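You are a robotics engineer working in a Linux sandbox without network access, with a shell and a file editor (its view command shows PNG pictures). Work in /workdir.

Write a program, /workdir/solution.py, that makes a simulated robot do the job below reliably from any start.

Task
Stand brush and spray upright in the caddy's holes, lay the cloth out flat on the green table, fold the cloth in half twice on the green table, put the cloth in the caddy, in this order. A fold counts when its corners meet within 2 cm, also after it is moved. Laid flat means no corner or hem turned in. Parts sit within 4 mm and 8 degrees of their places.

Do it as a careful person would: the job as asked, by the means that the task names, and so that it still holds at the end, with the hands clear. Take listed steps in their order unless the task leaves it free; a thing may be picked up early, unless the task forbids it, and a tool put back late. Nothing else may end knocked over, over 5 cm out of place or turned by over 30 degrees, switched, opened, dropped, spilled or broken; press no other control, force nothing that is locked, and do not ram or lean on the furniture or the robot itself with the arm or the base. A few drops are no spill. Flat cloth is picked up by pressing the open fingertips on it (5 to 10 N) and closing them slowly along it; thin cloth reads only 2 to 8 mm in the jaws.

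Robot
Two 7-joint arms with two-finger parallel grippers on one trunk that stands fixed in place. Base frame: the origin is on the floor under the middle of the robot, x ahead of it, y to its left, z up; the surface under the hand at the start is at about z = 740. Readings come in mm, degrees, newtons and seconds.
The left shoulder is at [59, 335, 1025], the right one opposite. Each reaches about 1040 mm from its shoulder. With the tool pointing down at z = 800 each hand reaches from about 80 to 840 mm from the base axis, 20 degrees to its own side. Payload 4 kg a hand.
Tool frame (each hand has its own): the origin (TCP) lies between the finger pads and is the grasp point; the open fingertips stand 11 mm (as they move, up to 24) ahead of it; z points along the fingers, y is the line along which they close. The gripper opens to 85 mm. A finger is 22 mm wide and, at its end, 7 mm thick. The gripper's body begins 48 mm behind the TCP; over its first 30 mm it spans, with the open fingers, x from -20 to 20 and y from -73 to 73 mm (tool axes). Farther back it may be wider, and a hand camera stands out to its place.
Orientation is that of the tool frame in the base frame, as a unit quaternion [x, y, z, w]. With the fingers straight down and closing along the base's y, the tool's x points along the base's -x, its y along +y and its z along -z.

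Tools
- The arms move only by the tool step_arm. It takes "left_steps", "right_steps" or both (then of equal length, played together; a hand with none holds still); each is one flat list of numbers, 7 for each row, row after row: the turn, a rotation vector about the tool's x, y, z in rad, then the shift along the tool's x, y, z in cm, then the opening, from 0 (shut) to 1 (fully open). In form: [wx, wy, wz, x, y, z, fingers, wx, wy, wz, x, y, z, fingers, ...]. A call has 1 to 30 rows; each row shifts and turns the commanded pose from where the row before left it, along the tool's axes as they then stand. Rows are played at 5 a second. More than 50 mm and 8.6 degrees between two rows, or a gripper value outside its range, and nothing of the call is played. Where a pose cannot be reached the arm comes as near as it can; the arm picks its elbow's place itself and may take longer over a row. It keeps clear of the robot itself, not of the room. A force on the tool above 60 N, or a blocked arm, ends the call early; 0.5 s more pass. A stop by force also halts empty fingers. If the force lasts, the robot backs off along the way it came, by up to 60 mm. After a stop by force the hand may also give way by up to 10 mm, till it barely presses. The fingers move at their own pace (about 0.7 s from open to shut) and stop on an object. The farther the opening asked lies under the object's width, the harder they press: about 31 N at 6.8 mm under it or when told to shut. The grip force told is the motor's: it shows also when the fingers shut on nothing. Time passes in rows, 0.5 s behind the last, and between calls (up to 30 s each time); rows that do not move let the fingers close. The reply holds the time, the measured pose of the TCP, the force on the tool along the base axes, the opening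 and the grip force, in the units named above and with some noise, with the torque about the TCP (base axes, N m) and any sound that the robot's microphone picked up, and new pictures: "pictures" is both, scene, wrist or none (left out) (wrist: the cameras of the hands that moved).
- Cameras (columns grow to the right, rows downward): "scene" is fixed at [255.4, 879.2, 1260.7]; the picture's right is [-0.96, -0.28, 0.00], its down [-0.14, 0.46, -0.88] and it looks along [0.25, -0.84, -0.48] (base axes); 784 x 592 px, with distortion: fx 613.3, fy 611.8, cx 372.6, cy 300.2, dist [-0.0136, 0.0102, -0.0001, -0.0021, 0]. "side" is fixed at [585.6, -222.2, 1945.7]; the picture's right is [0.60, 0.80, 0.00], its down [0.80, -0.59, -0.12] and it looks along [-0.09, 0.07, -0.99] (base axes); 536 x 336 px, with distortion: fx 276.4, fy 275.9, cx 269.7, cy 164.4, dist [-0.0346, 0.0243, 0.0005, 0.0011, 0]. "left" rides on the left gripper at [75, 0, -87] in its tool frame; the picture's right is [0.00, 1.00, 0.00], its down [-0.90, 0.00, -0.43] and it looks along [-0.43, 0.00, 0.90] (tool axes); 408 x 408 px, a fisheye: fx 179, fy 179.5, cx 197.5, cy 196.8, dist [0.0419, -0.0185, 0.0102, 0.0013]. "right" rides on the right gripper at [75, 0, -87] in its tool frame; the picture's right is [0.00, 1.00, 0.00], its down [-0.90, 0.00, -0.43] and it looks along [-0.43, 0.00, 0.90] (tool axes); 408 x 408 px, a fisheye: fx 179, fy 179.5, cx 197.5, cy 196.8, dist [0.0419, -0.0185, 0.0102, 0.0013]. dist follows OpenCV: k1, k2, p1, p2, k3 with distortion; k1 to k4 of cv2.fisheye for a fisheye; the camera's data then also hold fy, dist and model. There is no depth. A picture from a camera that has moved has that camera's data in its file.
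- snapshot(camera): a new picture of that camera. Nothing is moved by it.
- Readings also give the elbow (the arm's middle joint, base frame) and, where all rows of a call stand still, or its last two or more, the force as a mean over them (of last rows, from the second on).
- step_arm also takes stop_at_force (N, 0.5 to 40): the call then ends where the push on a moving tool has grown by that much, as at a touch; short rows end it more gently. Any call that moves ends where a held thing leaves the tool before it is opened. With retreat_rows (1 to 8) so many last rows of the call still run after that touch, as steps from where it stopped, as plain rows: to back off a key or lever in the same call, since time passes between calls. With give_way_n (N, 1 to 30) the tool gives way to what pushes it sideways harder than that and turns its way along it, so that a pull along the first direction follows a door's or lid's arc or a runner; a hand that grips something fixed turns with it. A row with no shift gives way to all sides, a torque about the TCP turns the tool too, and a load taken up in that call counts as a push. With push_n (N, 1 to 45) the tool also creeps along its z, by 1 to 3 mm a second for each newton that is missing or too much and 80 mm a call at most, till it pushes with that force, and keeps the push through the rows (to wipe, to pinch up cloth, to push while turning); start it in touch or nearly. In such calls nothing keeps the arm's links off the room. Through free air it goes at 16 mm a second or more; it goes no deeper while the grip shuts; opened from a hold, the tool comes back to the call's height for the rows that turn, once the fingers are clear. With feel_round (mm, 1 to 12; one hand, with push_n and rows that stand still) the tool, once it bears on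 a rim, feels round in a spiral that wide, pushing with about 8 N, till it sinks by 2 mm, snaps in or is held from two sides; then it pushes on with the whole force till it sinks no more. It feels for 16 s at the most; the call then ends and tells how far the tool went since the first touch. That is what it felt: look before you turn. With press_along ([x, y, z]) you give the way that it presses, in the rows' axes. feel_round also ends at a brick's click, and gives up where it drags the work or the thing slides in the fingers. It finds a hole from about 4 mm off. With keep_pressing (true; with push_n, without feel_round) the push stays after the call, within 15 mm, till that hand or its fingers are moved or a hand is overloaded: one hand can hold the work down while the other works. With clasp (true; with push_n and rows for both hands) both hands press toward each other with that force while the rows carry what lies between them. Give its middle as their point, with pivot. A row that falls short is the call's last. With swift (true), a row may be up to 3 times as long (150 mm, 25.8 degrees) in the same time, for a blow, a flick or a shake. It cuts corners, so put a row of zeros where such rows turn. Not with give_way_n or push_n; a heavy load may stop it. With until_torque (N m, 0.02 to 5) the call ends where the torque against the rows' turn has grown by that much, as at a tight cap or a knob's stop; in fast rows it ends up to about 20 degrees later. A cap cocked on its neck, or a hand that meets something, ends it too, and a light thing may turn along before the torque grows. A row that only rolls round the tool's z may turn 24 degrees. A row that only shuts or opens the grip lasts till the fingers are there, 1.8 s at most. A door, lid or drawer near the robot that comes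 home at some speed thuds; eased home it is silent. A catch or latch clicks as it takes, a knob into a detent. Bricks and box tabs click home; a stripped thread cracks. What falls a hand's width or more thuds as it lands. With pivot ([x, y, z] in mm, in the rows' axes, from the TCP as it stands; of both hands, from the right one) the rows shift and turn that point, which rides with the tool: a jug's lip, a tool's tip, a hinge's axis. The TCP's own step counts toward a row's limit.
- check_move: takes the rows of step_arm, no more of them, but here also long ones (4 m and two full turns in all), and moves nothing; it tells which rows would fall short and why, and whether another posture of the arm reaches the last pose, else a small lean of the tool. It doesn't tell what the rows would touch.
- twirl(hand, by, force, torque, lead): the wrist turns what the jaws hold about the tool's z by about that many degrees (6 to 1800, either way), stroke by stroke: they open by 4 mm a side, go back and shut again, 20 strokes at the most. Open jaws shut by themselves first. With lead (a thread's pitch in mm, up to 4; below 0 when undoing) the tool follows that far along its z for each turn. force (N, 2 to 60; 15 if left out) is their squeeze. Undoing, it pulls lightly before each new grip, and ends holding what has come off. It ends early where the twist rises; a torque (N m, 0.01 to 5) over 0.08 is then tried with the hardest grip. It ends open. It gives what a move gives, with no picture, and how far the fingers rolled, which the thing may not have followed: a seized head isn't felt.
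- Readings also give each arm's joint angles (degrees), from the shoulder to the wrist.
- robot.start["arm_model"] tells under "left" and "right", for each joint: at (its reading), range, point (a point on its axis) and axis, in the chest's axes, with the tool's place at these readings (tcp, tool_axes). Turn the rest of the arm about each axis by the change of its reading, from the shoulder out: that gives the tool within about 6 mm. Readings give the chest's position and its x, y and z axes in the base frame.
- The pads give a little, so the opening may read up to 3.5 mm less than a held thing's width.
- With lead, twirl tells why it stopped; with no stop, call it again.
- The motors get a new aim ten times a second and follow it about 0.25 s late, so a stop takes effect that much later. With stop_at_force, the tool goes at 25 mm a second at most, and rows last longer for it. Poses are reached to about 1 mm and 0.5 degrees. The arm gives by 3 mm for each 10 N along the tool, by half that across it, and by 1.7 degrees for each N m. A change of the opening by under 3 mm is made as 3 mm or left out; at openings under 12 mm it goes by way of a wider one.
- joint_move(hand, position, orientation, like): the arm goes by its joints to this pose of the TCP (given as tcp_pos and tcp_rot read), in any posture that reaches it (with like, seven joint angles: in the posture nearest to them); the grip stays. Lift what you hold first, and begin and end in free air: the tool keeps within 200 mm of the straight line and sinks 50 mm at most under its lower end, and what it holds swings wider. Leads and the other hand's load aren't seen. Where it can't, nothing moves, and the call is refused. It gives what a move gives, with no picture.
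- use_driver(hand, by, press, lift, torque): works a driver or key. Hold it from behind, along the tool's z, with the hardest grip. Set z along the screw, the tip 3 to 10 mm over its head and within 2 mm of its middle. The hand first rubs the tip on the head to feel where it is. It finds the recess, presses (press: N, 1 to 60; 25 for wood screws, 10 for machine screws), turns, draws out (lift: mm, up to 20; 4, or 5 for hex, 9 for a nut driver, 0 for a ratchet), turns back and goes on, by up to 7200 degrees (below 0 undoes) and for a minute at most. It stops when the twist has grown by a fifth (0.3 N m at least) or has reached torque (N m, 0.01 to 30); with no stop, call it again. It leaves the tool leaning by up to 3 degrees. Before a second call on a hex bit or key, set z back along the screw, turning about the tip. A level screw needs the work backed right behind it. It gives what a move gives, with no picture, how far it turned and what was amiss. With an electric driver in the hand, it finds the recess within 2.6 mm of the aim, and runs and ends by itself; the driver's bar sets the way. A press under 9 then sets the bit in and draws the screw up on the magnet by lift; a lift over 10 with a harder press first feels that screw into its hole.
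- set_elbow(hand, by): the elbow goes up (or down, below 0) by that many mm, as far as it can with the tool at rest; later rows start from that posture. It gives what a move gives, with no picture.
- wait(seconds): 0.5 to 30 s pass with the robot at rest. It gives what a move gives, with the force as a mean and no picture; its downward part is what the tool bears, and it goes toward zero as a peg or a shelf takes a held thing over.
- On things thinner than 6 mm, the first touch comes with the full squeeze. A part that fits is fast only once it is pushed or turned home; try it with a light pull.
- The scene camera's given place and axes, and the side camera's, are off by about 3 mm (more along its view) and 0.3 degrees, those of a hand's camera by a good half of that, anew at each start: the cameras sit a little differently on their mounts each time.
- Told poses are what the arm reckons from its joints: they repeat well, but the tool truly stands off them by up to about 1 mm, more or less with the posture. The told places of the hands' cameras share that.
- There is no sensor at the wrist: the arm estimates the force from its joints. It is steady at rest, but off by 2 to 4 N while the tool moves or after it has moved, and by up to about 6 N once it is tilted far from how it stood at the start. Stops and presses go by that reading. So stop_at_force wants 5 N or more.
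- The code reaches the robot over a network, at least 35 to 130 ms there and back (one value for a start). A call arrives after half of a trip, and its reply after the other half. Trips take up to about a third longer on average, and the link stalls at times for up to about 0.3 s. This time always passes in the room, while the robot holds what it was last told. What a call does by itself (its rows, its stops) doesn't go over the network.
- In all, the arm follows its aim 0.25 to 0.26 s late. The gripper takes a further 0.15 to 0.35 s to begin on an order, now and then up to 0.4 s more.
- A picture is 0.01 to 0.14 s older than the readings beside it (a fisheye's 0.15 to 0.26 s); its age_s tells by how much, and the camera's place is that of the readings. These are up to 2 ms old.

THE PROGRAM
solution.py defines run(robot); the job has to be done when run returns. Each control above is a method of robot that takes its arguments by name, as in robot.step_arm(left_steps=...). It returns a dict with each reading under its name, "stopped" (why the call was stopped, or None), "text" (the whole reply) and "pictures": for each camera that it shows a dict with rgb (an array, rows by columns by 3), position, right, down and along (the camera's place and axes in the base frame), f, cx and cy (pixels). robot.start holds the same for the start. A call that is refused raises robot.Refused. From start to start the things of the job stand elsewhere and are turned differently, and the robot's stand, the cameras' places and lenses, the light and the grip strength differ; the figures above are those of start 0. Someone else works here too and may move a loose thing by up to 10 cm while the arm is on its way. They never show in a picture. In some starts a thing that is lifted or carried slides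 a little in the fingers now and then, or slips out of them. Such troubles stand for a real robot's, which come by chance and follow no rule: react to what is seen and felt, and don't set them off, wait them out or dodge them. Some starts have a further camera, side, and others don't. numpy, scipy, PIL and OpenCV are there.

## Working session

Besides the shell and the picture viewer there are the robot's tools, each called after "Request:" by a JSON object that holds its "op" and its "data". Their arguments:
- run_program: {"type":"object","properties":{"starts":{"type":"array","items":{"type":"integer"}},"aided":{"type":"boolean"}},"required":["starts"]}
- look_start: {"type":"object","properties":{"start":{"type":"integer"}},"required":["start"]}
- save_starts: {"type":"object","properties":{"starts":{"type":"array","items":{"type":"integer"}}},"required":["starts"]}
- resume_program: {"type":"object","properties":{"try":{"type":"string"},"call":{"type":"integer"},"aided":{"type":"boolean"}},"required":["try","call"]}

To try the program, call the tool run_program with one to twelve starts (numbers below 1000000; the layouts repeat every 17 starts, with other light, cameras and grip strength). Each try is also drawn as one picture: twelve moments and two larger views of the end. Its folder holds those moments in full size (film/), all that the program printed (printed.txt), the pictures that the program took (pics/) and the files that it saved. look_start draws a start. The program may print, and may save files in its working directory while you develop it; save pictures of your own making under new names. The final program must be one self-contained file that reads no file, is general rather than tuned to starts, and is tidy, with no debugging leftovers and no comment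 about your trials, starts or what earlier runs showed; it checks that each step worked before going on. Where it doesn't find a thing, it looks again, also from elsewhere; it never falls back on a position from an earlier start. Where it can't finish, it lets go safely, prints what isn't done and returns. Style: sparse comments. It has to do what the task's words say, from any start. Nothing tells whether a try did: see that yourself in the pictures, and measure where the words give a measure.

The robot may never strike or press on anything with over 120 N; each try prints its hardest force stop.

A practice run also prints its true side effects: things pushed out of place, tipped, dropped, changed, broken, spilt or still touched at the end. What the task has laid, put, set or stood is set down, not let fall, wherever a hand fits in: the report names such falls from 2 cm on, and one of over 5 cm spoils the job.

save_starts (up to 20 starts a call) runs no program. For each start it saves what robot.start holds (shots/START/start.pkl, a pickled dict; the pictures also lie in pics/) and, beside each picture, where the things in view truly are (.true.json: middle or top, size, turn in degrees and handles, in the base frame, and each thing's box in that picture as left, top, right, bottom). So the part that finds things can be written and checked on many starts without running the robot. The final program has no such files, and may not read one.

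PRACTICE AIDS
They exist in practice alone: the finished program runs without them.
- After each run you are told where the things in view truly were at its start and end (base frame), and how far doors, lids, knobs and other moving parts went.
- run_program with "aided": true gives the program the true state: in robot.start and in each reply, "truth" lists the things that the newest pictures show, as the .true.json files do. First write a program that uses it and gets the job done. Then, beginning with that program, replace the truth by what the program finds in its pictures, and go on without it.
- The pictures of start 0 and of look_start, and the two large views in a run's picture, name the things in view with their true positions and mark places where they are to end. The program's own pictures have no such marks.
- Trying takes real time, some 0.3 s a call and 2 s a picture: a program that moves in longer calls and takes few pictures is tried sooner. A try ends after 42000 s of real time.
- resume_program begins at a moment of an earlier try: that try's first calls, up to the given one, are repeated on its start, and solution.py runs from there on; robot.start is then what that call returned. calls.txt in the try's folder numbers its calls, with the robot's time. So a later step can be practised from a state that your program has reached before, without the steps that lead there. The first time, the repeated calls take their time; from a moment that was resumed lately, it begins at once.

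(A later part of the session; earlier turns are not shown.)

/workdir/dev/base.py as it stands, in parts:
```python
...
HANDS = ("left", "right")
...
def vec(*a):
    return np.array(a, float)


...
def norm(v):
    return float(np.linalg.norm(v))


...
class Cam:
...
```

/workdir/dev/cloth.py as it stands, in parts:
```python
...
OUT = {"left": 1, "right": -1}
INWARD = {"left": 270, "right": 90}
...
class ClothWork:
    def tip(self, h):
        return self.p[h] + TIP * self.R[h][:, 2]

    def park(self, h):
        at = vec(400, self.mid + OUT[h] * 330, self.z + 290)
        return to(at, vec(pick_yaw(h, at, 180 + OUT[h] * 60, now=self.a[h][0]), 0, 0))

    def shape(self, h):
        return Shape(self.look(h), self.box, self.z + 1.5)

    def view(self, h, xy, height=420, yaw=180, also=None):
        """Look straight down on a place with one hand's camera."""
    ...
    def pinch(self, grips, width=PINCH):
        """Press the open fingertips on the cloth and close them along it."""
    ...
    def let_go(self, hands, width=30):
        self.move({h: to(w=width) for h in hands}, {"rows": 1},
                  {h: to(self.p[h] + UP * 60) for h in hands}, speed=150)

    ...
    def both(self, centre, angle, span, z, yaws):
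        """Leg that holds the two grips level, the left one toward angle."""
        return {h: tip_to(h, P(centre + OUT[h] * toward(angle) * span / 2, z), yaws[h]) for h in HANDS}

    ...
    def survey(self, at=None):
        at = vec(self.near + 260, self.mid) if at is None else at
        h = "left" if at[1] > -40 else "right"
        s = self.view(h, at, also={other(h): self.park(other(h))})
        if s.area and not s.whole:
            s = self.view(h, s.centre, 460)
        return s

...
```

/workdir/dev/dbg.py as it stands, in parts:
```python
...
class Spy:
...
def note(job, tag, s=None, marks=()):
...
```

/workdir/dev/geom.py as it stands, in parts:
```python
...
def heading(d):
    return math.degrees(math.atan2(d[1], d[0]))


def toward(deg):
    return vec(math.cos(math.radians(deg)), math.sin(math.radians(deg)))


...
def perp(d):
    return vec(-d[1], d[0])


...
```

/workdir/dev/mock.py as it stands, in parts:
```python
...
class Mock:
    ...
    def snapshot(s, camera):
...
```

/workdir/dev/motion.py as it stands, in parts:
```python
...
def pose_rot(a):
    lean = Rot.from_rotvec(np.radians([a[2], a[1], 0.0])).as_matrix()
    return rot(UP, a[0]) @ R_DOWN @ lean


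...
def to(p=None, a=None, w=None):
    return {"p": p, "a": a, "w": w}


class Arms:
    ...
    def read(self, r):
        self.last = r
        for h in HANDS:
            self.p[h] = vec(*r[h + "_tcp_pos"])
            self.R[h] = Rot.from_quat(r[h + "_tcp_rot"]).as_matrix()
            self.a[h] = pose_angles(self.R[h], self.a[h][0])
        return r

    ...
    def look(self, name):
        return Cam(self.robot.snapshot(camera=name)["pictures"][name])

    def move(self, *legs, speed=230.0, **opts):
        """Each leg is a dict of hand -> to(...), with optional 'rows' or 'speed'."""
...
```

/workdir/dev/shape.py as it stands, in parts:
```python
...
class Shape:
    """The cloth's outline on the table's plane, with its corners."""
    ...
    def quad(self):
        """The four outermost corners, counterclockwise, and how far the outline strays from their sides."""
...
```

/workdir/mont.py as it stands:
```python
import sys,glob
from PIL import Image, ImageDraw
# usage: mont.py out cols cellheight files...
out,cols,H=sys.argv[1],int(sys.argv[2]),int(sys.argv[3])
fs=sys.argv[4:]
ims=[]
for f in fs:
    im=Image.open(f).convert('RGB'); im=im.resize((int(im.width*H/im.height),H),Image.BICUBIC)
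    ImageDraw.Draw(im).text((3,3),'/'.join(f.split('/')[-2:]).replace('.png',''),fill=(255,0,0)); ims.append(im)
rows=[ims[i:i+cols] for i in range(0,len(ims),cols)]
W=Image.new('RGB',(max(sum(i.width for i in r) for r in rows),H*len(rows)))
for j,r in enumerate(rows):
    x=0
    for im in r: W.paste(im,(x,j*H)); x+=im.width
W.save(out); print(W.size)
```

View /tmp/m1.png

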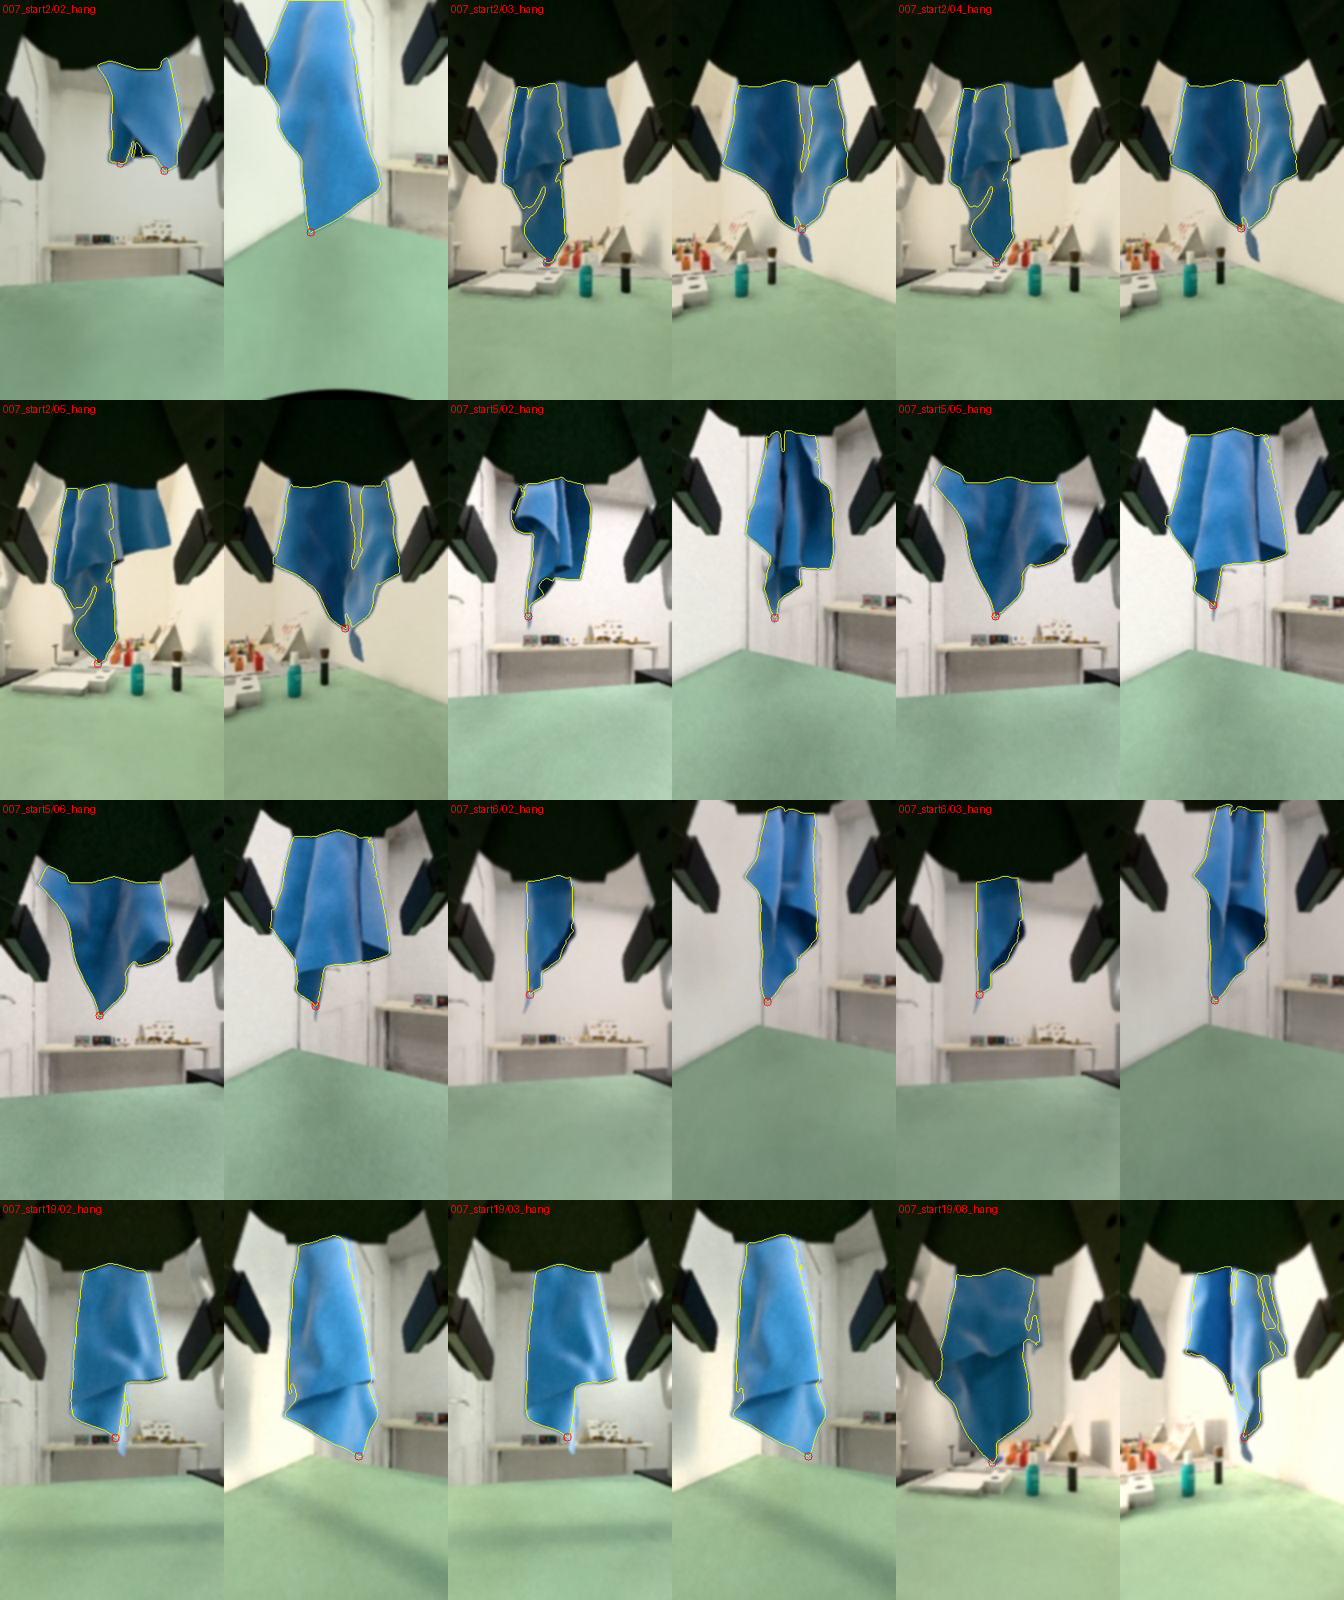

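```bash
cd /workdir && cat > crop.py <<'EOF'
import sys, cv2, numpy as np
# usage: crop.py out cols size files...   crops plan views around the cloth
out, cols, S = sys.argv[1], int(sys.argv[2]), int(sys.argv[3])
ims=[]
for f in sys.argv[4:]:
    im=cv2.imread(f); g=im[...,::-1].astype(np.float32); s=g.sum(-1)+30
    b=(np.minimum((g[...,2]-g[...,1])/s,(g[...,2]-g[...,0])/s-0.04)>0.05).astype(np.uint8)
    n,l,st,c=cv2.connectedComponentsWithStats(b)
    if n>1:
        k=1+np.argmax(st[1:,4]); x,y=st[k,0]+st[k,2]//2, st[k,1]+st[k,3]//2
    else: x,y=im.shape[1]//2,im.shape[0]//2
    im=cv2.copyMakeBorder(im,250,250,250,250,0)[y+15:y+485,x+15:x+485]
    im=cv2.resize(im,(S,S),interpolation=cv2.INTER_AREA)
    cv2.putText(im,f.split('start')[-1][:-4],(3,12),0,0.42,(0,0,255),1); ims.append(im)
while len(ims)%cols: ims.append(np.zeros_like(ims[0]))
cv2.imwrite(out,np.vstack([np.hstack(ims[i:i+cols]) for i in range(0,len(ims),cols)]))
print(len(ims))
EOF
python3 crop.py /tmp/m2.png 6 280 runs/007_start{2,4,5,7,10,13,14,16,21}/*_spread.png runs/007_start{4,6}/*_tent.png; python3 crop.py /tmp/m3.png 5 340 runs/007_start2/10_spread.png runs/007_start4/04_first.png runs/007_start5/{12_first,15_last}.png runs/007_start7/04_first.png runs/007_start10/{05_spread,06_last}.png runs/007_start13/14_last.png runs/007_start16/{04_spread,06_flat,09_folded1,12_folded2}.png runs/007_start21/{05_first,08_first,11_last}.png
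```

```text
30
15
```

View /tmp/m2.png

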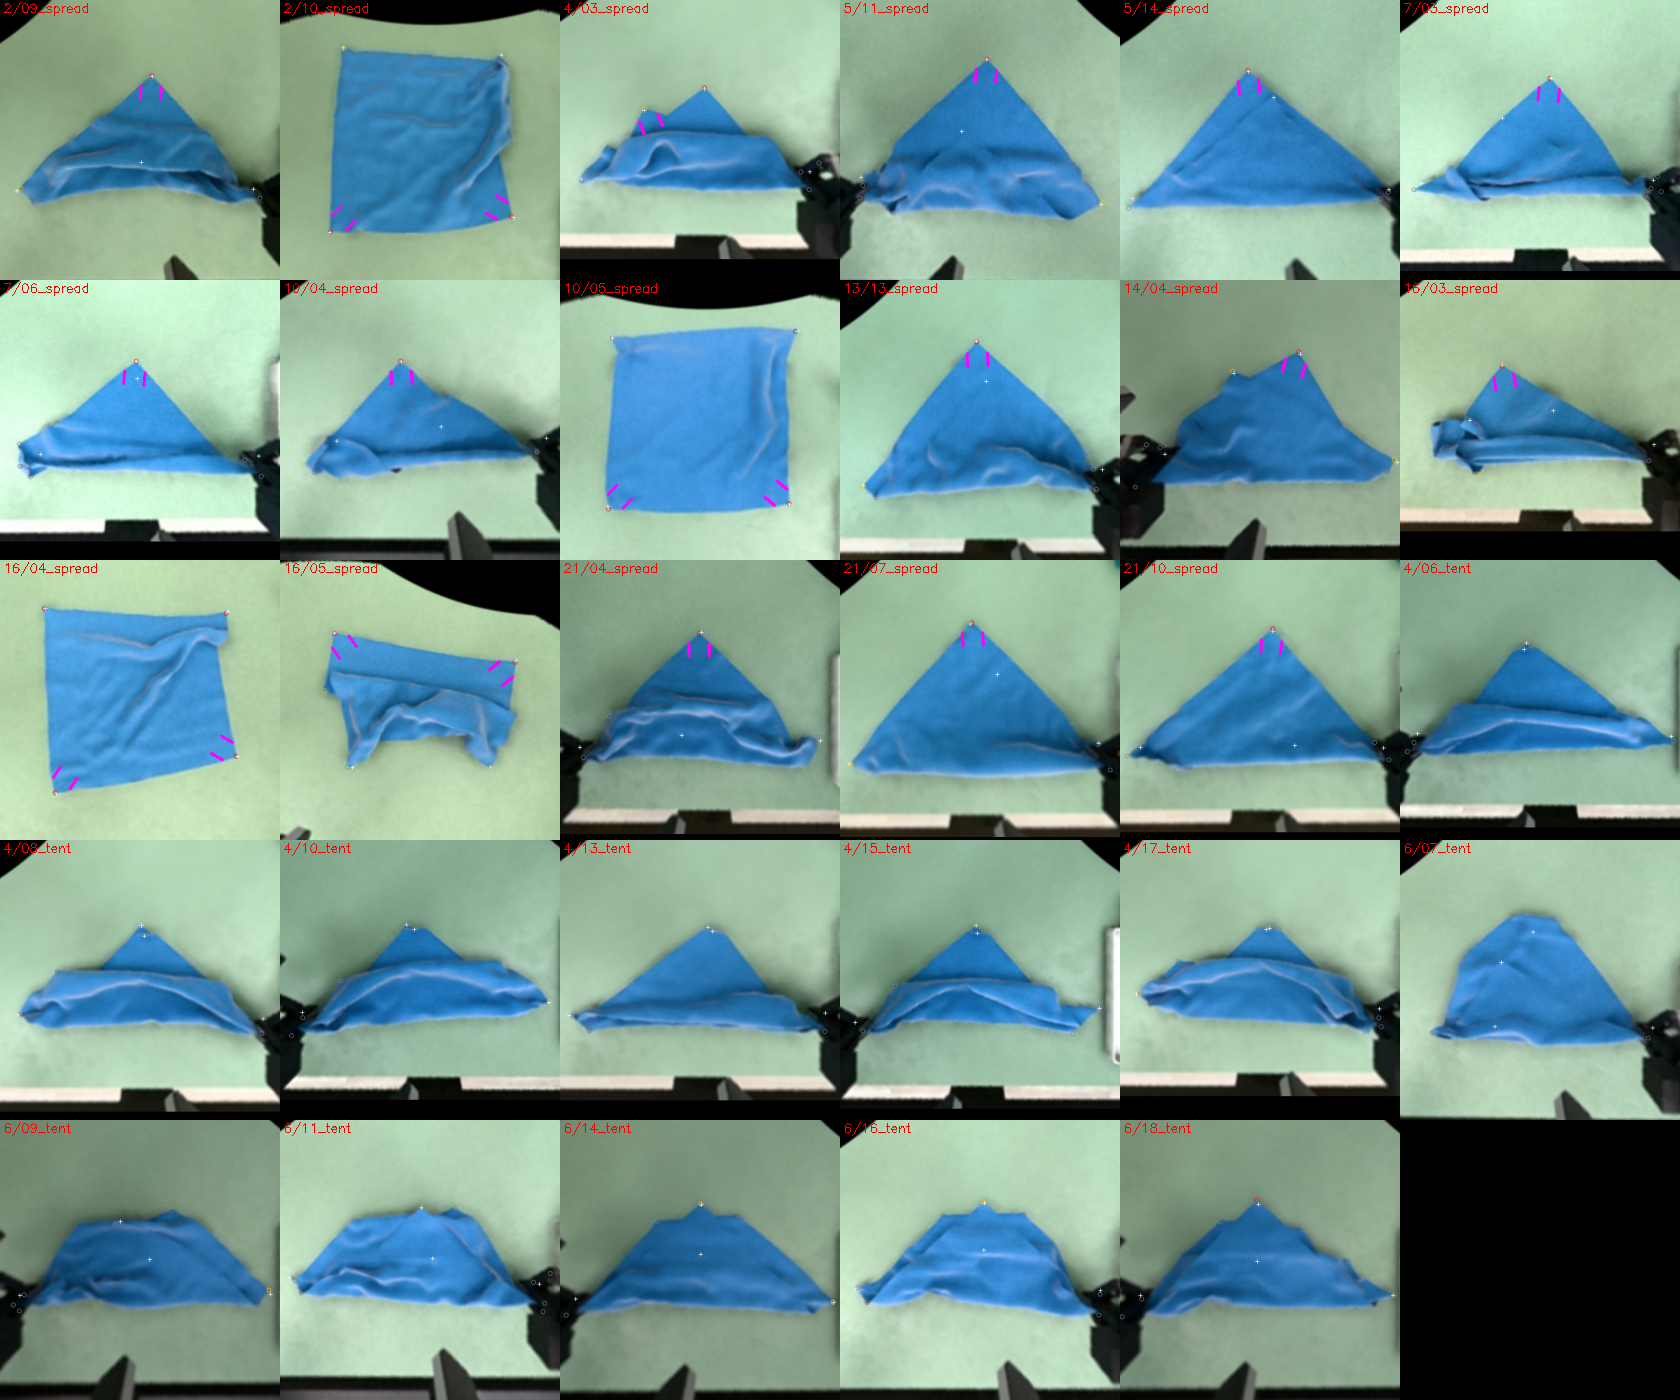

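View /tmp/m3.png

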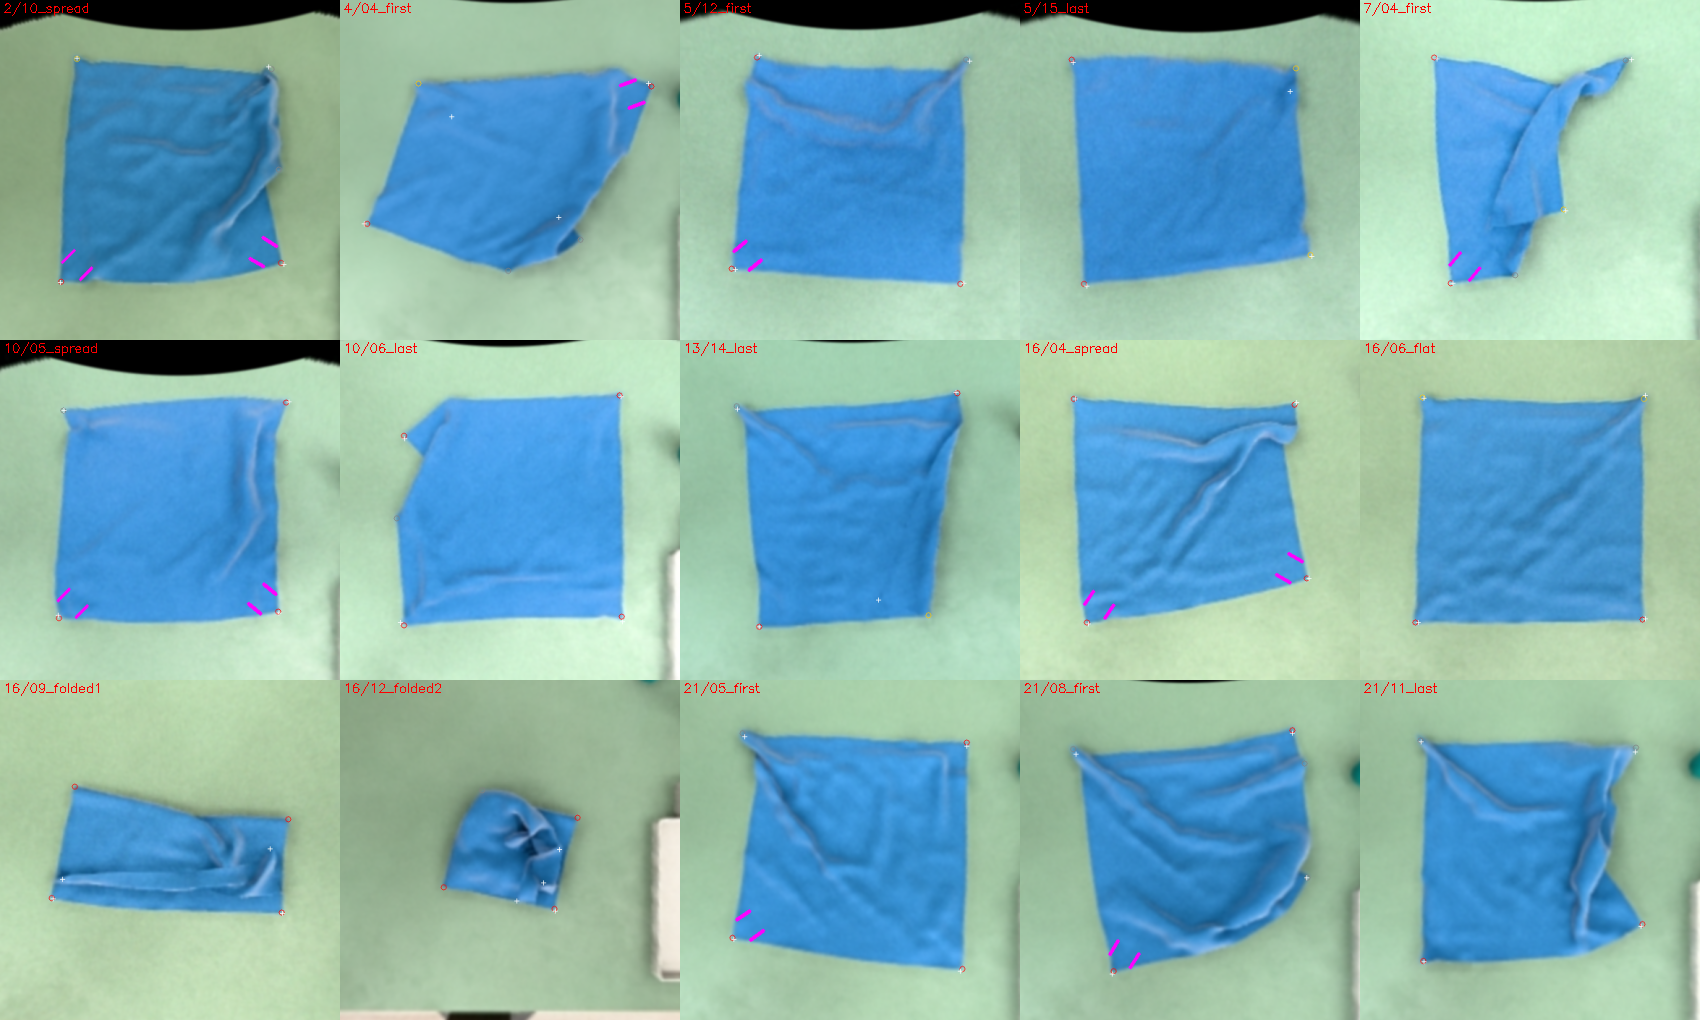

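```bash
cd /workdir && grep -n "06 flat" -A40 runs/007_start16/log.txt | cut -c1-300; ls runs/007_start16/pics | tail -22; tail -30 runs/007_start16/calls.txt | cut -c1-120; cat dev/offline.py; python3 - <<'EOF'
import json,glob
t=json.load(open(glob.glob('/workdir/shots/16/pics/*scene*.true.json')[0]))
print(json.dumps(t)[:3000])
EOF
```

```text
58:== 06 flat call=46 t=106.6 real=1155 true [[704, -148, 750], [395, -148, 741], [390, 166, 748], [700, 158, 752]] top 752.0 open 0.95
59-     area 1.034 whole True [[ 394.  -144.2] a87 r[309, 309] b1.6 w0.98] [[ 699.2 -146. ] a74 r[49, 69] b0.7 w0.34] [[700.7 160.3] a80 r[309, 41] b0.5 w0.46] [[390.3 169.8] a83 r[309, 309] b1.1 w0.88]
60-== 07 fold1 call=46 t=106.6 real=1155 true [[704, -148, 750], [395, -148, 741], [390, 166, 748], [700, 158, 752]] top 752.0 open 0.95
61-     area 1.034 whole True [[ 394.  -144.2] a87 r[309, 309] b1.6 w0.98] [[ 699.2 -146. ] a74 r[49, 69] b0.7 w0.34] [[700.7 160.3] a80 r[309, 41] b0.5 w0.46] [[390.3 169.8] a83 r[309, 309] b1.1 w0.88]
62-  #47 t=110.5  | l [676.6, 137.5, 767.0] F[-1.0, -0.8, 2.2] w40.3 g0.0 j[17, 62, -1, 56, 1, 62, -62] | r [674.4, -121.7, 766.2] F[0.3, 0.1, 0.9] w38.9 g0.0 j[-3, 82, -80, 54, -103, -87, 85]
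63-  #48 t=117.9 {'push_n': 7} | l [677.7, 135.5, 765.8] F[-0.4, -2.6, 6.3] w5.8 g2.7 j[17, 62, -1, 57, 1, 61, -62] | r [675.0, -119.8, 766.1] F[-0.7, 2.7, 6.4] w5.0 g1.8 j[-3, 82, -80, 54, -103, -87, 85]
64-  #49 t=119.3  | l [676.7, 134.4, 765.8] F[-0.7, -4.2, 2.0] w1.4 g44.7 j[17, 62, -1, 57, 1, 62, -62] | r [673.6, -119.2, 766.6] F[0.6, 3.6, 1.6] w2.5 g44.4 j[-3, 82, -80, 54, -103, -87, 85]
65-  #50 t=122.7  | l [423.6, 141.3, 772.5] F[0.7, -10.4, 0.5] w1.4 g44.6 j[63, 41, 32, 138, 9, -17, -95] | r [428.1, -117.9, 773.2] F[0.0, 9.0, 1.1] w2.5 g44.8 j[-1, 69, -72, 132, -73, -81, 1]
66-== 08 held call=52 t=122.7 real=1320 true [[461, -136, 777], [397, -143, 741], [408, 172, 746], [451, 155, 774]] top 777.0 open 0.44
67-  #53 t=126.5  | l [404.2, 147.8, 826.6] F[-1.0, 1.0, -2.2] w29.5 g0.1 j[71, 30, 39, 140, 8, -6, -92] | r [409.8, -123.3, 826.9] F[0.1, -1.6, -0.1] w30.2 g0.0 j[-2, 61, -79, 132, -84, -81, 4]
68-  #54 t=128.9  | l [388.2, 10.8, 1072.5] F[-0.5, 1.9, -1.7] w85.3 g0.0 j[48, 20, 6, 77, -2, 83, -42] | r [398.9, -330.5, 1029.8] F[-0.1, 0.0, 1.3] w30.2 g0.0 j[-52, 55, -114, 102, -130, -101, 58]
69-== 09 folded1 call=55 t=128.9 real=1366 true [[480, -127, 758], [391, -144, 741], [411, 173, 744], [438, 160, 773]] top 773.0 open 0.44
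70-     area 0.475 whole True [[ 391.6 -142.6] a87 r[133, 309] b2.9 w0.91] [[ 520.9 -152.1] a83 r[145, 129] b3.2 w0.80] [[565.8 142.7] a88 r[157, 205] b2.1 w0.98] [[412.1 175.1] a85 r[309, 157] b2.3 w0.93]
71-FOLD1 variant 0 tilt 28 left [[-21.0, -3.0], [-48.0, 10.0]] right [[-86.0, 16.0], [3.0, 0.0]]
72-== 10 fold2 call=55 t=128.9 real=1366 true [[480, -127, 758], [391, -144, 741], [411, 173, 744], [438, 160, 773]] top 773.0 open 0.44
73-     area 0.475 whole True [[ 391.6 -142.6] a87 r[133, 309] b2.9 w0.91] [[ 520.9 -152.1] a83 r[145, 129] b3.2 w0.80] [[565.8 142.7] a88 r[157, 205] b2.1 w0.98] [[412.1 175.1] a85 r[309, 157] b2.3 w0.93]
74-  #56 t=132.9  | l [487.4, 145.4, 767.8] F[1.1, -0.9, -0.9] w40.3 g0.0 j[16, 44, -11, 102, 13, 36, 62] | r [401.0, -329.3, 1029.9] F[0.5, 0.0, 1.3] w30.2 g0.1 j[-51, 54, -113, 102, -130, -101, 58]
75-  #57 t=135.3 {'push_n': 7} | l [488.8, 145.0, 766.3] F[2.2, -0.2, 6.0] w4.7 g2.7 j[16, 44, -11, 102, 14, 35, 61]
76-  #58 t=136.8  | l [487.8, 145.6, 766.9] F[2.3, -0.3, 1.3] w2.5 g44.7 j[16, 44, -11, 102, 13, 36, 61]
77-  #59 t=138.6  | l [475.7, 41.8, 867.9] F[0.4, 1.2, -2.2] w2.5 g45.0 j[26, 38, -14, 89, 10, 55, 53]
78-== 11 lifted call=61 t=138.6 real=1447 true [[479, -123, 758], [390, -137, 741], [462, 76, 784], [432, 64, 811]] top 857.0 open 0.28
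79-  #62 t=141.1  | l [460.7, -116.3, 777.9] F[0.4, 0.6, 2.1] w2.5 g45.2 j[42, 55, -12, 71, 12, 55, 40]
80-  #64 t=143.0  | l [460.4, -115.5, 837.7] F[0.3, 1.4, -1.3] w30.2 g0.1 j[42, 51, -13, 68, 11, 62, 41]
81-  #65 t=146.6  | l [400.2, 327.6, 1030.8] F[0.1, 1.1, -0.1] w30.2 g0.0 j[-12, 7, -14, 103, 2, 71, 117] | r [384.2, -73.3, 1071.7] F[0.4, -0.3, 0.6] w85.3 g0.0 j[-6, 49, -101, 83, -131, -103, 94]
82-== 12 folded2 call=66 t=146.6 real=1512 true [[463, -145, 752], [378, -139, 741], [392, -86, 766], [417, -123, 788]] top 794.0 open 0.21
83-     area 0.226 whole True [[ 381.  -137.5] a88 r[133, 157] b2.3 w0.97] [[ 506.6 -169.7] a86 r[69, 133] b3.1 w0.87] [[411.   15.4] a84 r[157, 105] b3.1 w0.83]
84-FOLD2 variant 1
85-end real 1511.98
025_left.json
025_left.png
037_left.json
037_left.png
050_left.json
050_left.png
062_left.json
062_left.png
069_scene.json
069_scene.png
070_left.json
070_left.png
073_left.json
073_left.png
079_scene.json
079_scene.png
080_left.json
080_left.png
082_left.json
082_left.png
086_right.json
086_right.png
37 83.7 s snapshot
38 88.7 s step_arm
39 91.1 s step_arm
40 92.5 s step_arm
41 96.5 s step_arm
42 98.2 s step_arm
43 102.0 s step_arm
44 104.2 s step_arm
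45 106.6 s step_arm
46 106.7 s snapshot
47 110.5 s step_arm
48 117.9 s step_arm
49 119.3 s step_arm
50 122.7 s step_arm
51 122.8 s snapshot
52 122.9 s snapshot
53 126.5 s step_arm
54 128.9 s step_arm
55 129.0 s snapshot
56 132.9 s step_arm
57 135.3 s step_arm
58 136.8 s step_arm
59 138.6 s step_arm
60 138.6 s snapshot
61 138.8 s snapshot
62 141.1 s step_arm
63 141.2 s snapshot
64 143.0 s step_arm
65 146.6 s step_arm
66 146.6 s snapshot
import json,glob,sys,os,pickle
for f in ('base','motion','geom','shape'): exec(open(f'/workdir/dev/{f}.py').read())
np.set_printoptions(precision=1, suppress=True, linewidth=200)
def loadcam(png):
    d=json.load(open(png[:-4]+'.json')); d['rgb']=cv2.imread(png)[...,::-1]; return Cam(d)
def truth(s):
    T={}
    for f in glob.glob(f'/workdir/shots/{s}/pics/*.true.json'):
        for t in json.load(open(f))['things']:
            if 'centre' in t or t['name']!='caddy': T[t['name']]=t
    return T
{"time_s": 0.0, "things": [{"name": "dusting brush", "centre": [644.0, -338.0, 797.0], "size": [32.0, 32.0, 115.0], "yaw": 18.0, "tilt": 0, "foot_top_z": [740.0, 855.0], "box": [428, 331, 449, 400]}, {"name": "screen spray", "centre": [710.0, -269.0, 796.0], "size": [34.0, 34.0, 112.0], "yaw": -138.0, "tilt": 0, "foot_top_z": [740.0, 852.0], "box": [437, 309, 458, 373]}, {"name": "cloth", "centre": [408.0, 136.0, 763.0], "corners": [[305.0, 185.0, 745.0], [453.0, 58.0, 746.0], [513.0, 99.0, 741.0], [392.0, 218.0, 761.0]], "top_z": 826.0, "own_corners": [[513.0, 99.0, 741.0], [435.0, 92.0, 742.0], [324.0, 124.0, 745.0], [481.0, 103.0, 762.0]], "lies_open": 0.19, "box": [142, 279, 260, 333]}, {"name": "green table", "top": [585.0, -90.0, 740.0], "size": [880.0, 690.0], "yaw": -90.0}, {"name": "caddy", "top": [395.0, -380.0, 744.0], "size": [206.0, 206.0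], "yaw": -90.0}, {"name": "caddy", "centre": [420.0, -380.0, 757.0], "size": [215.0, 265.0, 34.0], "yaw": -90.0, "tilt": 0, "foot_top_z": [740.0, 774.0], "box": [214, 383, 429, 513]}]}
```

```bash
cd /workdir && python3 mont.py /tmp/m1.png 3 560 runs/007_start16/pics/{069_scene,070_left,073_left,079_scene,080_left,082_left}.png; cat runs/007_start16/printed.txt | head -30
```

```text
(1861, 1120)
```

View /tmp/m1.png

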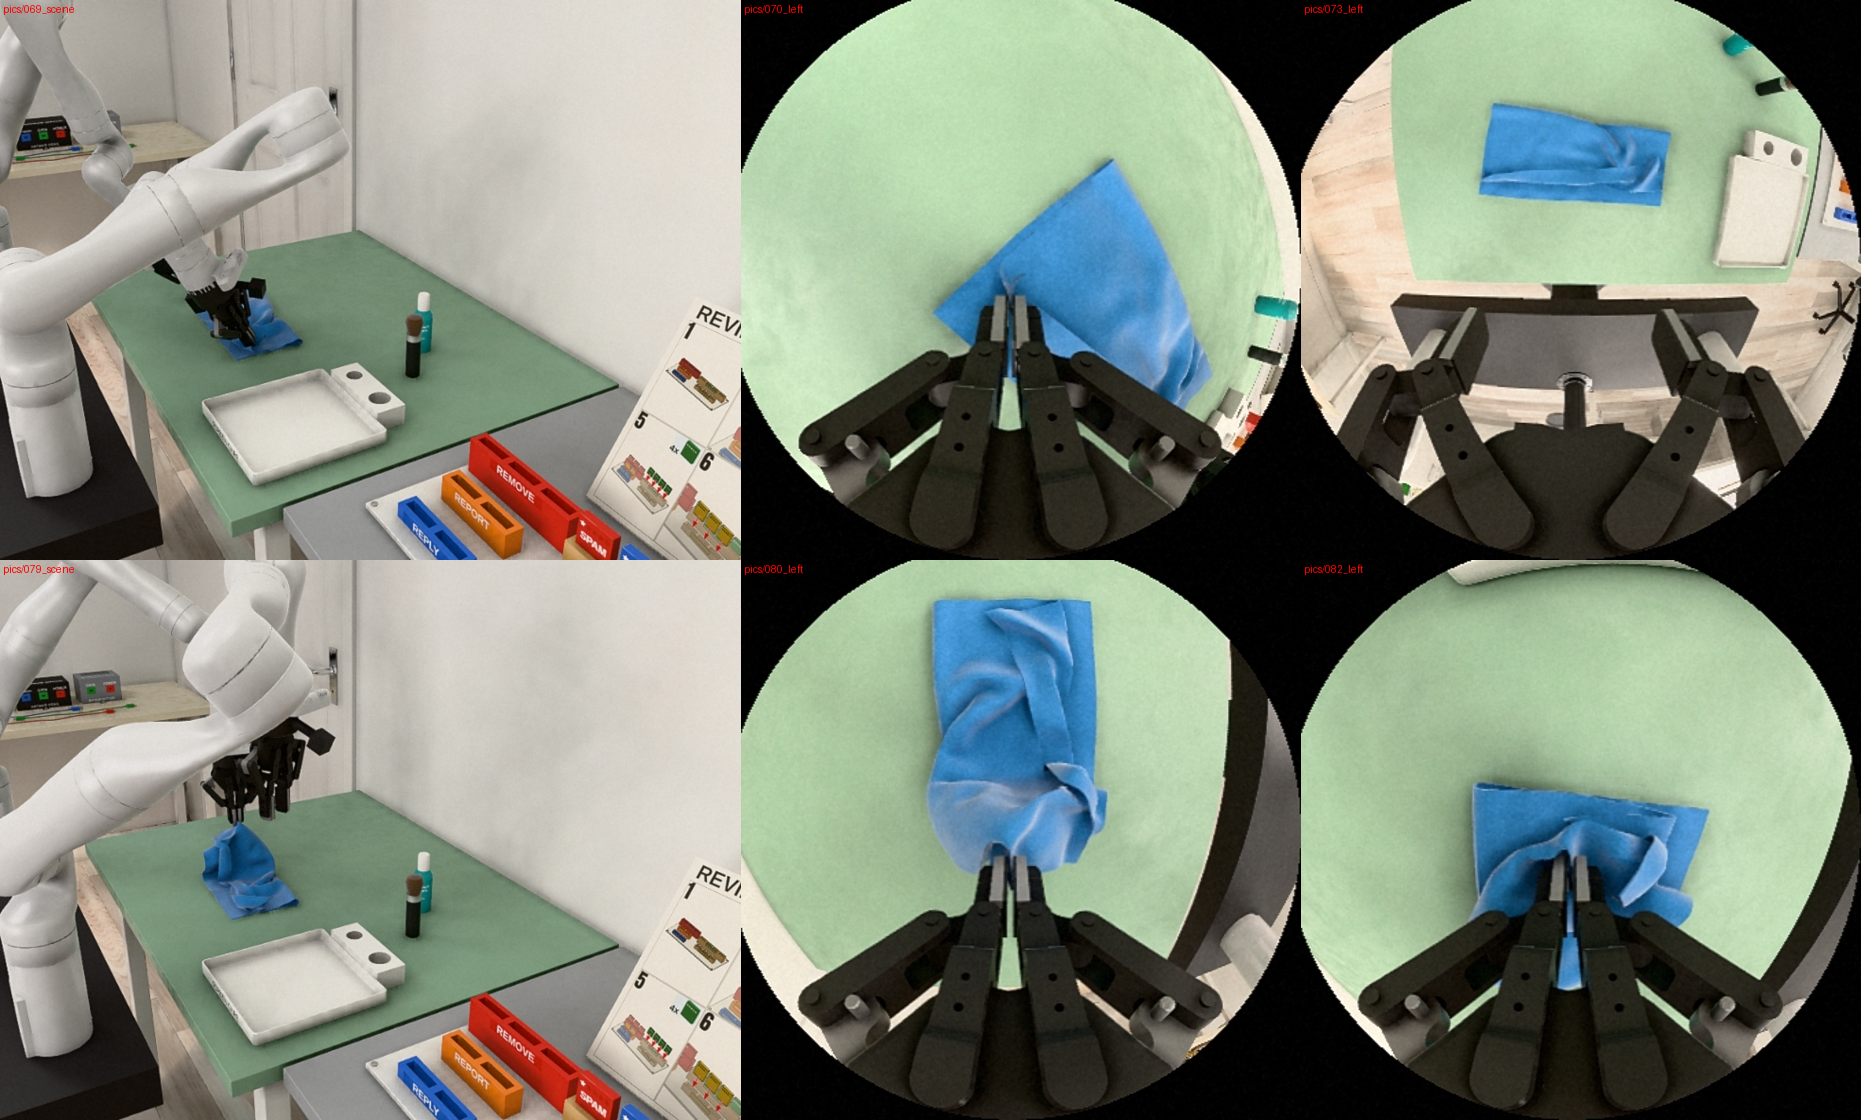

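```bash
cd /workdir && cat > dev/exbase.py <<'EOF'


class Job(Arms, ClothWork):
    def __init__(self, robot, tb):
        super().__init__(robot)
        self.z = 740.0
        self.near, self.far, self.right, self.left = tb[0] - 345, tb[0] + 345, tb[1] - 440, tb[1] + 440
        self.box = (self.near - 40, self.far, self.right, self.left + 40)
        self.mid = max(0, tb[1] - 183 + 215)

    def reset(self, h):
        t = self.park(h)
        yaw = INWARD[h]
        like = [10 * OUT[h], 10, 0, 100, 0, 70, -70 * OUT[h]]
        r = self.robot.joint_move(hand=h, position=t["p"].tolist(), orientation=Rot.from_matrix(pose_rot((yaw, 0, 0))).as_quat().tolist(), like=like)
        self.a[h] = vec(yaw, 0, 0)
        self.read(r)

    def true(self, tag):
        self.robot.snapshot(camera="scene")
        note(self, tag)
EOF
cat > dev/e1.py <<'EOF'


def run(robot):
    robot = Spy(robot)
    job = Job(robot, (585, -90))
    self = job
    s = Shape(Cam(robot.start["pictures"]["left"]), job.box, 741.5)
    note(job, "start", s)
    job.reset("right")
    pts, _ = s.quad()
    by = sorted(pts, key=lambda p: -p[1])
    M = {"left": (by[0] + by[1]) / 2, "right": (by[2] + by[3]) / 2}
    line = heading(M["left"] - M["right"])
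    v = toward(line)
    span = norm(M["left"] - M["right"]) - 2 * 15
    c = (M["left"] + M["right"]) / 2
    yaws = {h: INWARD[h] + line - 90 for h in HANDS}
    job.pinch({h: (c + OUT[h] * v * span / 2, yaws[h]) for h in HANDS})
    span = norm(self.tip("left") - self.tip("right"))
    self.move(self.both(c, line, span, self.z + 175, yaws), speed=120)
    self.move({"rows": 3, "left": to()})
    job.look("left"); job.look("right")
    job.true("hang")
    u = perp(v)
    a = c + u * 30
    self.move(*[self.both(a - u * d, line, span, self.z + z, yaws) for d, z in ((0, 155), (30, 130), (100, 75), (160, 25), (190, 6))], speed=120)
    job.look("left")
    job.true("laid")
    job.let_go(HANDS, 25)
    s = job.survey(a - u * 115)
    note(job, "folded1", s)
    job.view("left", a - u * 40 + v * 100, 170)
    job.view("left", a - u * 40 - v * 100, 170)
    job.true("end")
EOF
./mk.sh base.py motion.py geom.py shape.py cloth.py dbg.py exbase.py e1.py; cat mk.sh; python3 -c "import ast;ast.parse(open('solution.py').read())"
```

```text
ok
#!/bin/sh
cd /workdir/dev; cat "$@" > ../solution.py; python3 -m py_compile ../solution.py && echo ok; date
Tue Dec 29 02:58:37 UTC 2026
```

Request:
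{"op": "resume_program", "data": {"try": "007_start16", "call": 46, "aided": true}}

```text
start 16: the program ran to its end; ended at 144 s after 20 calls; force stops 0; side effects: none; picture: runs/008_start16/film.png
truly, at the start (base frame, mm): dusting brush middle [644.0, -338.0, 797.0], turned 18.0 degrees; screen spray middle [710.0, -269.0, 796.0], turned -138.0 degrees; cloth middle [408.0, 136.0, 763.0], its own corners [[513.0, 99.0, 741.0], [435.0, 92.0, 742.0], [324.0, 124.0, 745.0], [481.0, 103.0, 762.0]], 19% lying open; green table top [585.0, -90.0, 740.0], turned -90.0 degrees; caddy top [395.0, -380.0, 744.0], turned -90.0 degrees; caddy middle [420.0, -380.0, 757.0], turned -90.0 degrees
truly, at the end (base frame, mm): dusting brush middle [644.0, -338.0, 797.0], turned 18.0 degrees; screen spray middle [710.0, -269.0, 796.0], turned -138.0 degrees; cloth middle [639.0, 9.0, 743.0], its own corners [[569.0, -151.0, 741.0], [562.0, -147.0, 745.0], [562.0, 169.0, 750.0], [569.0, 164.0, 741.0]], 49% lying open; green table top [585.0, -90.0, 740.0], turned -90.0 degrees; caddy top [395.0, -380.0, 744.0], turned -90.0 degrees; caddy middle [420.0, -380.0, 757.0], turned -90.0 degrees
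```

```bash
cd /workdir; cat runs/008_start16/log.txt | cut -c1-300; ls runs/008_start16/pics; python3 mont.py /tmp/m1.png 4 420 runs/008_start16/pics/*.png runs/008_start16/0*folded1.png
```

```text
== 01 start call=0 t=0 real=1141 true [[704, -148, 750], [395, -148, 741], [390, 166, 748], [700, 158, 752]] top 752.0 open 0.95
     area 1.034 whole True [[ 393.9 -144.8] a86 r[309, 309] b2.3 w0.94] [[ 699.7 -146.1] a74 r[53, 69] b0.9 w0.37] [[701.5 160.5] a77 r[309, 37] b1.1 w0.32] [[390.5 169.9] a83 r[309, 309] b1.1 w0.87]
  #1 t=117.5 {'hand': 'right', 'position': [400.0, -330.0, 1030.0], 'orientation': [-0.7071067811859922, 0.7071067811871029, 0.0, 0.0], 'like': [-10, 10, 0, 100, 0, 70, 70]} | r [400.5, -330.0, 1029.8] F[0.7, 1.0, 1.0] w30.2 g0.0 j[-123, -44, -72, 102, -41, 93, -36]
  #2 t=121.0  | l [546.5, 150.7, 768.0] F[-0.4, 0.4, -1.8] w40.3 g0.0 j[25, 47, 8, 91, -9, 42, -103] | r [546.3, -130.8, 767.6] F[0.0, 0.0, 0.9] w40.3 g0.0 j[-124, -75, -98, 88, -75, 83, -61]
  #3 t=123.8 {'push_n': 7} | l [547.7, 149.5, 765.6] F[-0.6, -0.2, 7.3] w5.0 g2.5 j[25, 47, 8, 91, -9, 42, -103] | r [546.8, -130.4, 765.1] F[1.6, 1.0, 6.5] w5.0 g2.5 j[-124, -76, -99, 88, -75, 82, -60]
  #4 t=125.2  | l [546.6, 150.3, 765.8] F[-0.4, 0.8, 2.7] w2.2 g44.5 j[25, 47, 8, 91, -9, 42, -103] | r [546.4, -130.5, 765.5] F[1.5, 0.7, 1.0] w2.2 g44.8 j[-124, -76, -98, 87, -75, 83, -61]
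  #5 t=128.2  | l [543.8, 150.3, 936.8] F[1.3, 1.1, -0.6] w2.2 g44.3 j[27, 33, 11, 82, -7, 66, -105] | r [545.8, -130.6, 939.2] F[0.9, 0.0, 1.5] w2.2 g44.9 j[-124, -62, -90, 77, -62, 96, -67]
  #6 t=129.4  | l [544.2, 150.7, 937.3] F[1.1, 0.9, -1.1] w2.2 g44.8 j[27, 33, 11, 82, -7, 66, -105]
== 02 hang call=9 t=129.4 real=1281 true [[550, -152, 773], [532, -148, 773], [527, 164, 768], [544, 161, 768]] top 928.0 open 0.1
  #10 t=133.1  | l [707.7, 151.2, 770.9] F[0.3, -0.2, 1.4] w2.5 g44.9 j[19, 65, 10, 48, -10, 67, -101] | r [707.4, -129.9, 769.8] F[0.0, -0.5, 2.4] w2.2 g45.2 j[-146, -80, -102, 44, -75, 89, -81]
== 03 laid call=12 t=133.1 real=1322 true [[569, -151, 741], [563, -147, 746], [563, 170, 748], [569, 164, 741]] top 760.0 open 0.48
  #13 t=136.0  | l [707.5, 150.9, 831.5] F[-0.6, 1.4, -0.9] w25.2 g0.1 j[19, 61, 11, 46, -10, 74, -101] | r [707.3, -129.9, 829.7] F[-1.2, -0.2, 1.0] w25.2 g0.1 j[-146, -76, -100, 42, -73, 94, -82]
  #14 t=139.0  | l [551.2, 10.3, 1073.5] F[0.8, 0.7, -0.6] w85.3 g0.1 j[30, 41, -9, 42, 6, 98, -36] | r [400.2, -329.0, 1031.7] F[0.0, 0.5, -0.2] w25.2 g0.0 j[-122, -40, -75, 102, -38, 91, -10]
== 04 folded1 call=15 t=139.0 real=1349 true [[569, -151, 741], [562, -147, 745], [562, 169, 750], [569, 164, 741]] top 757.0 open 0.49
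     area 0.541 whole True [[ 558.6 -147.3] a86 r[157, 309] b4.9 w0.59] [[ 712.9 -145.4] a91 r[309, 153] b0.8 w0.99] [[716.4 169.1] a87 r[161, 309] b1.7 w0.97] [[560.7 174.4] a84 r[309, 161] b2.1 w0.89]
  #16 t=141.4  | l [476.2, 109.8, 823.2] F[1.3, 0.5, 0.3] w85.3 g0.1 j[23, 38, -8, 99, 7, 44, -34]
  #18 t=143.3  | l [476.4, -91.4, 821.7] F[0.0, 2.0, -0.3] w85.3 g0.1 j[42, 51, -8, 70, 7, 59, -50]
== 05 end call=20 t=143.3 real=1364 true [[569, -151, 741], [562, -147, 745], [562, 169, 750], [569, 164, 741]] top 757.0 open 0.49
063_left.json
063_left.png
072_left.json
072_left.png
073_right.json
073_right.png
074_scene.json
074_scene.png
076_left.json
076_left.png
077_scene.json
077_scene.png
080_left.json
080_left.png
083_left.json
083_left.png
085_left.json
085_left.png
086_scene.json
086_scene.png
(1816, 1260)
```

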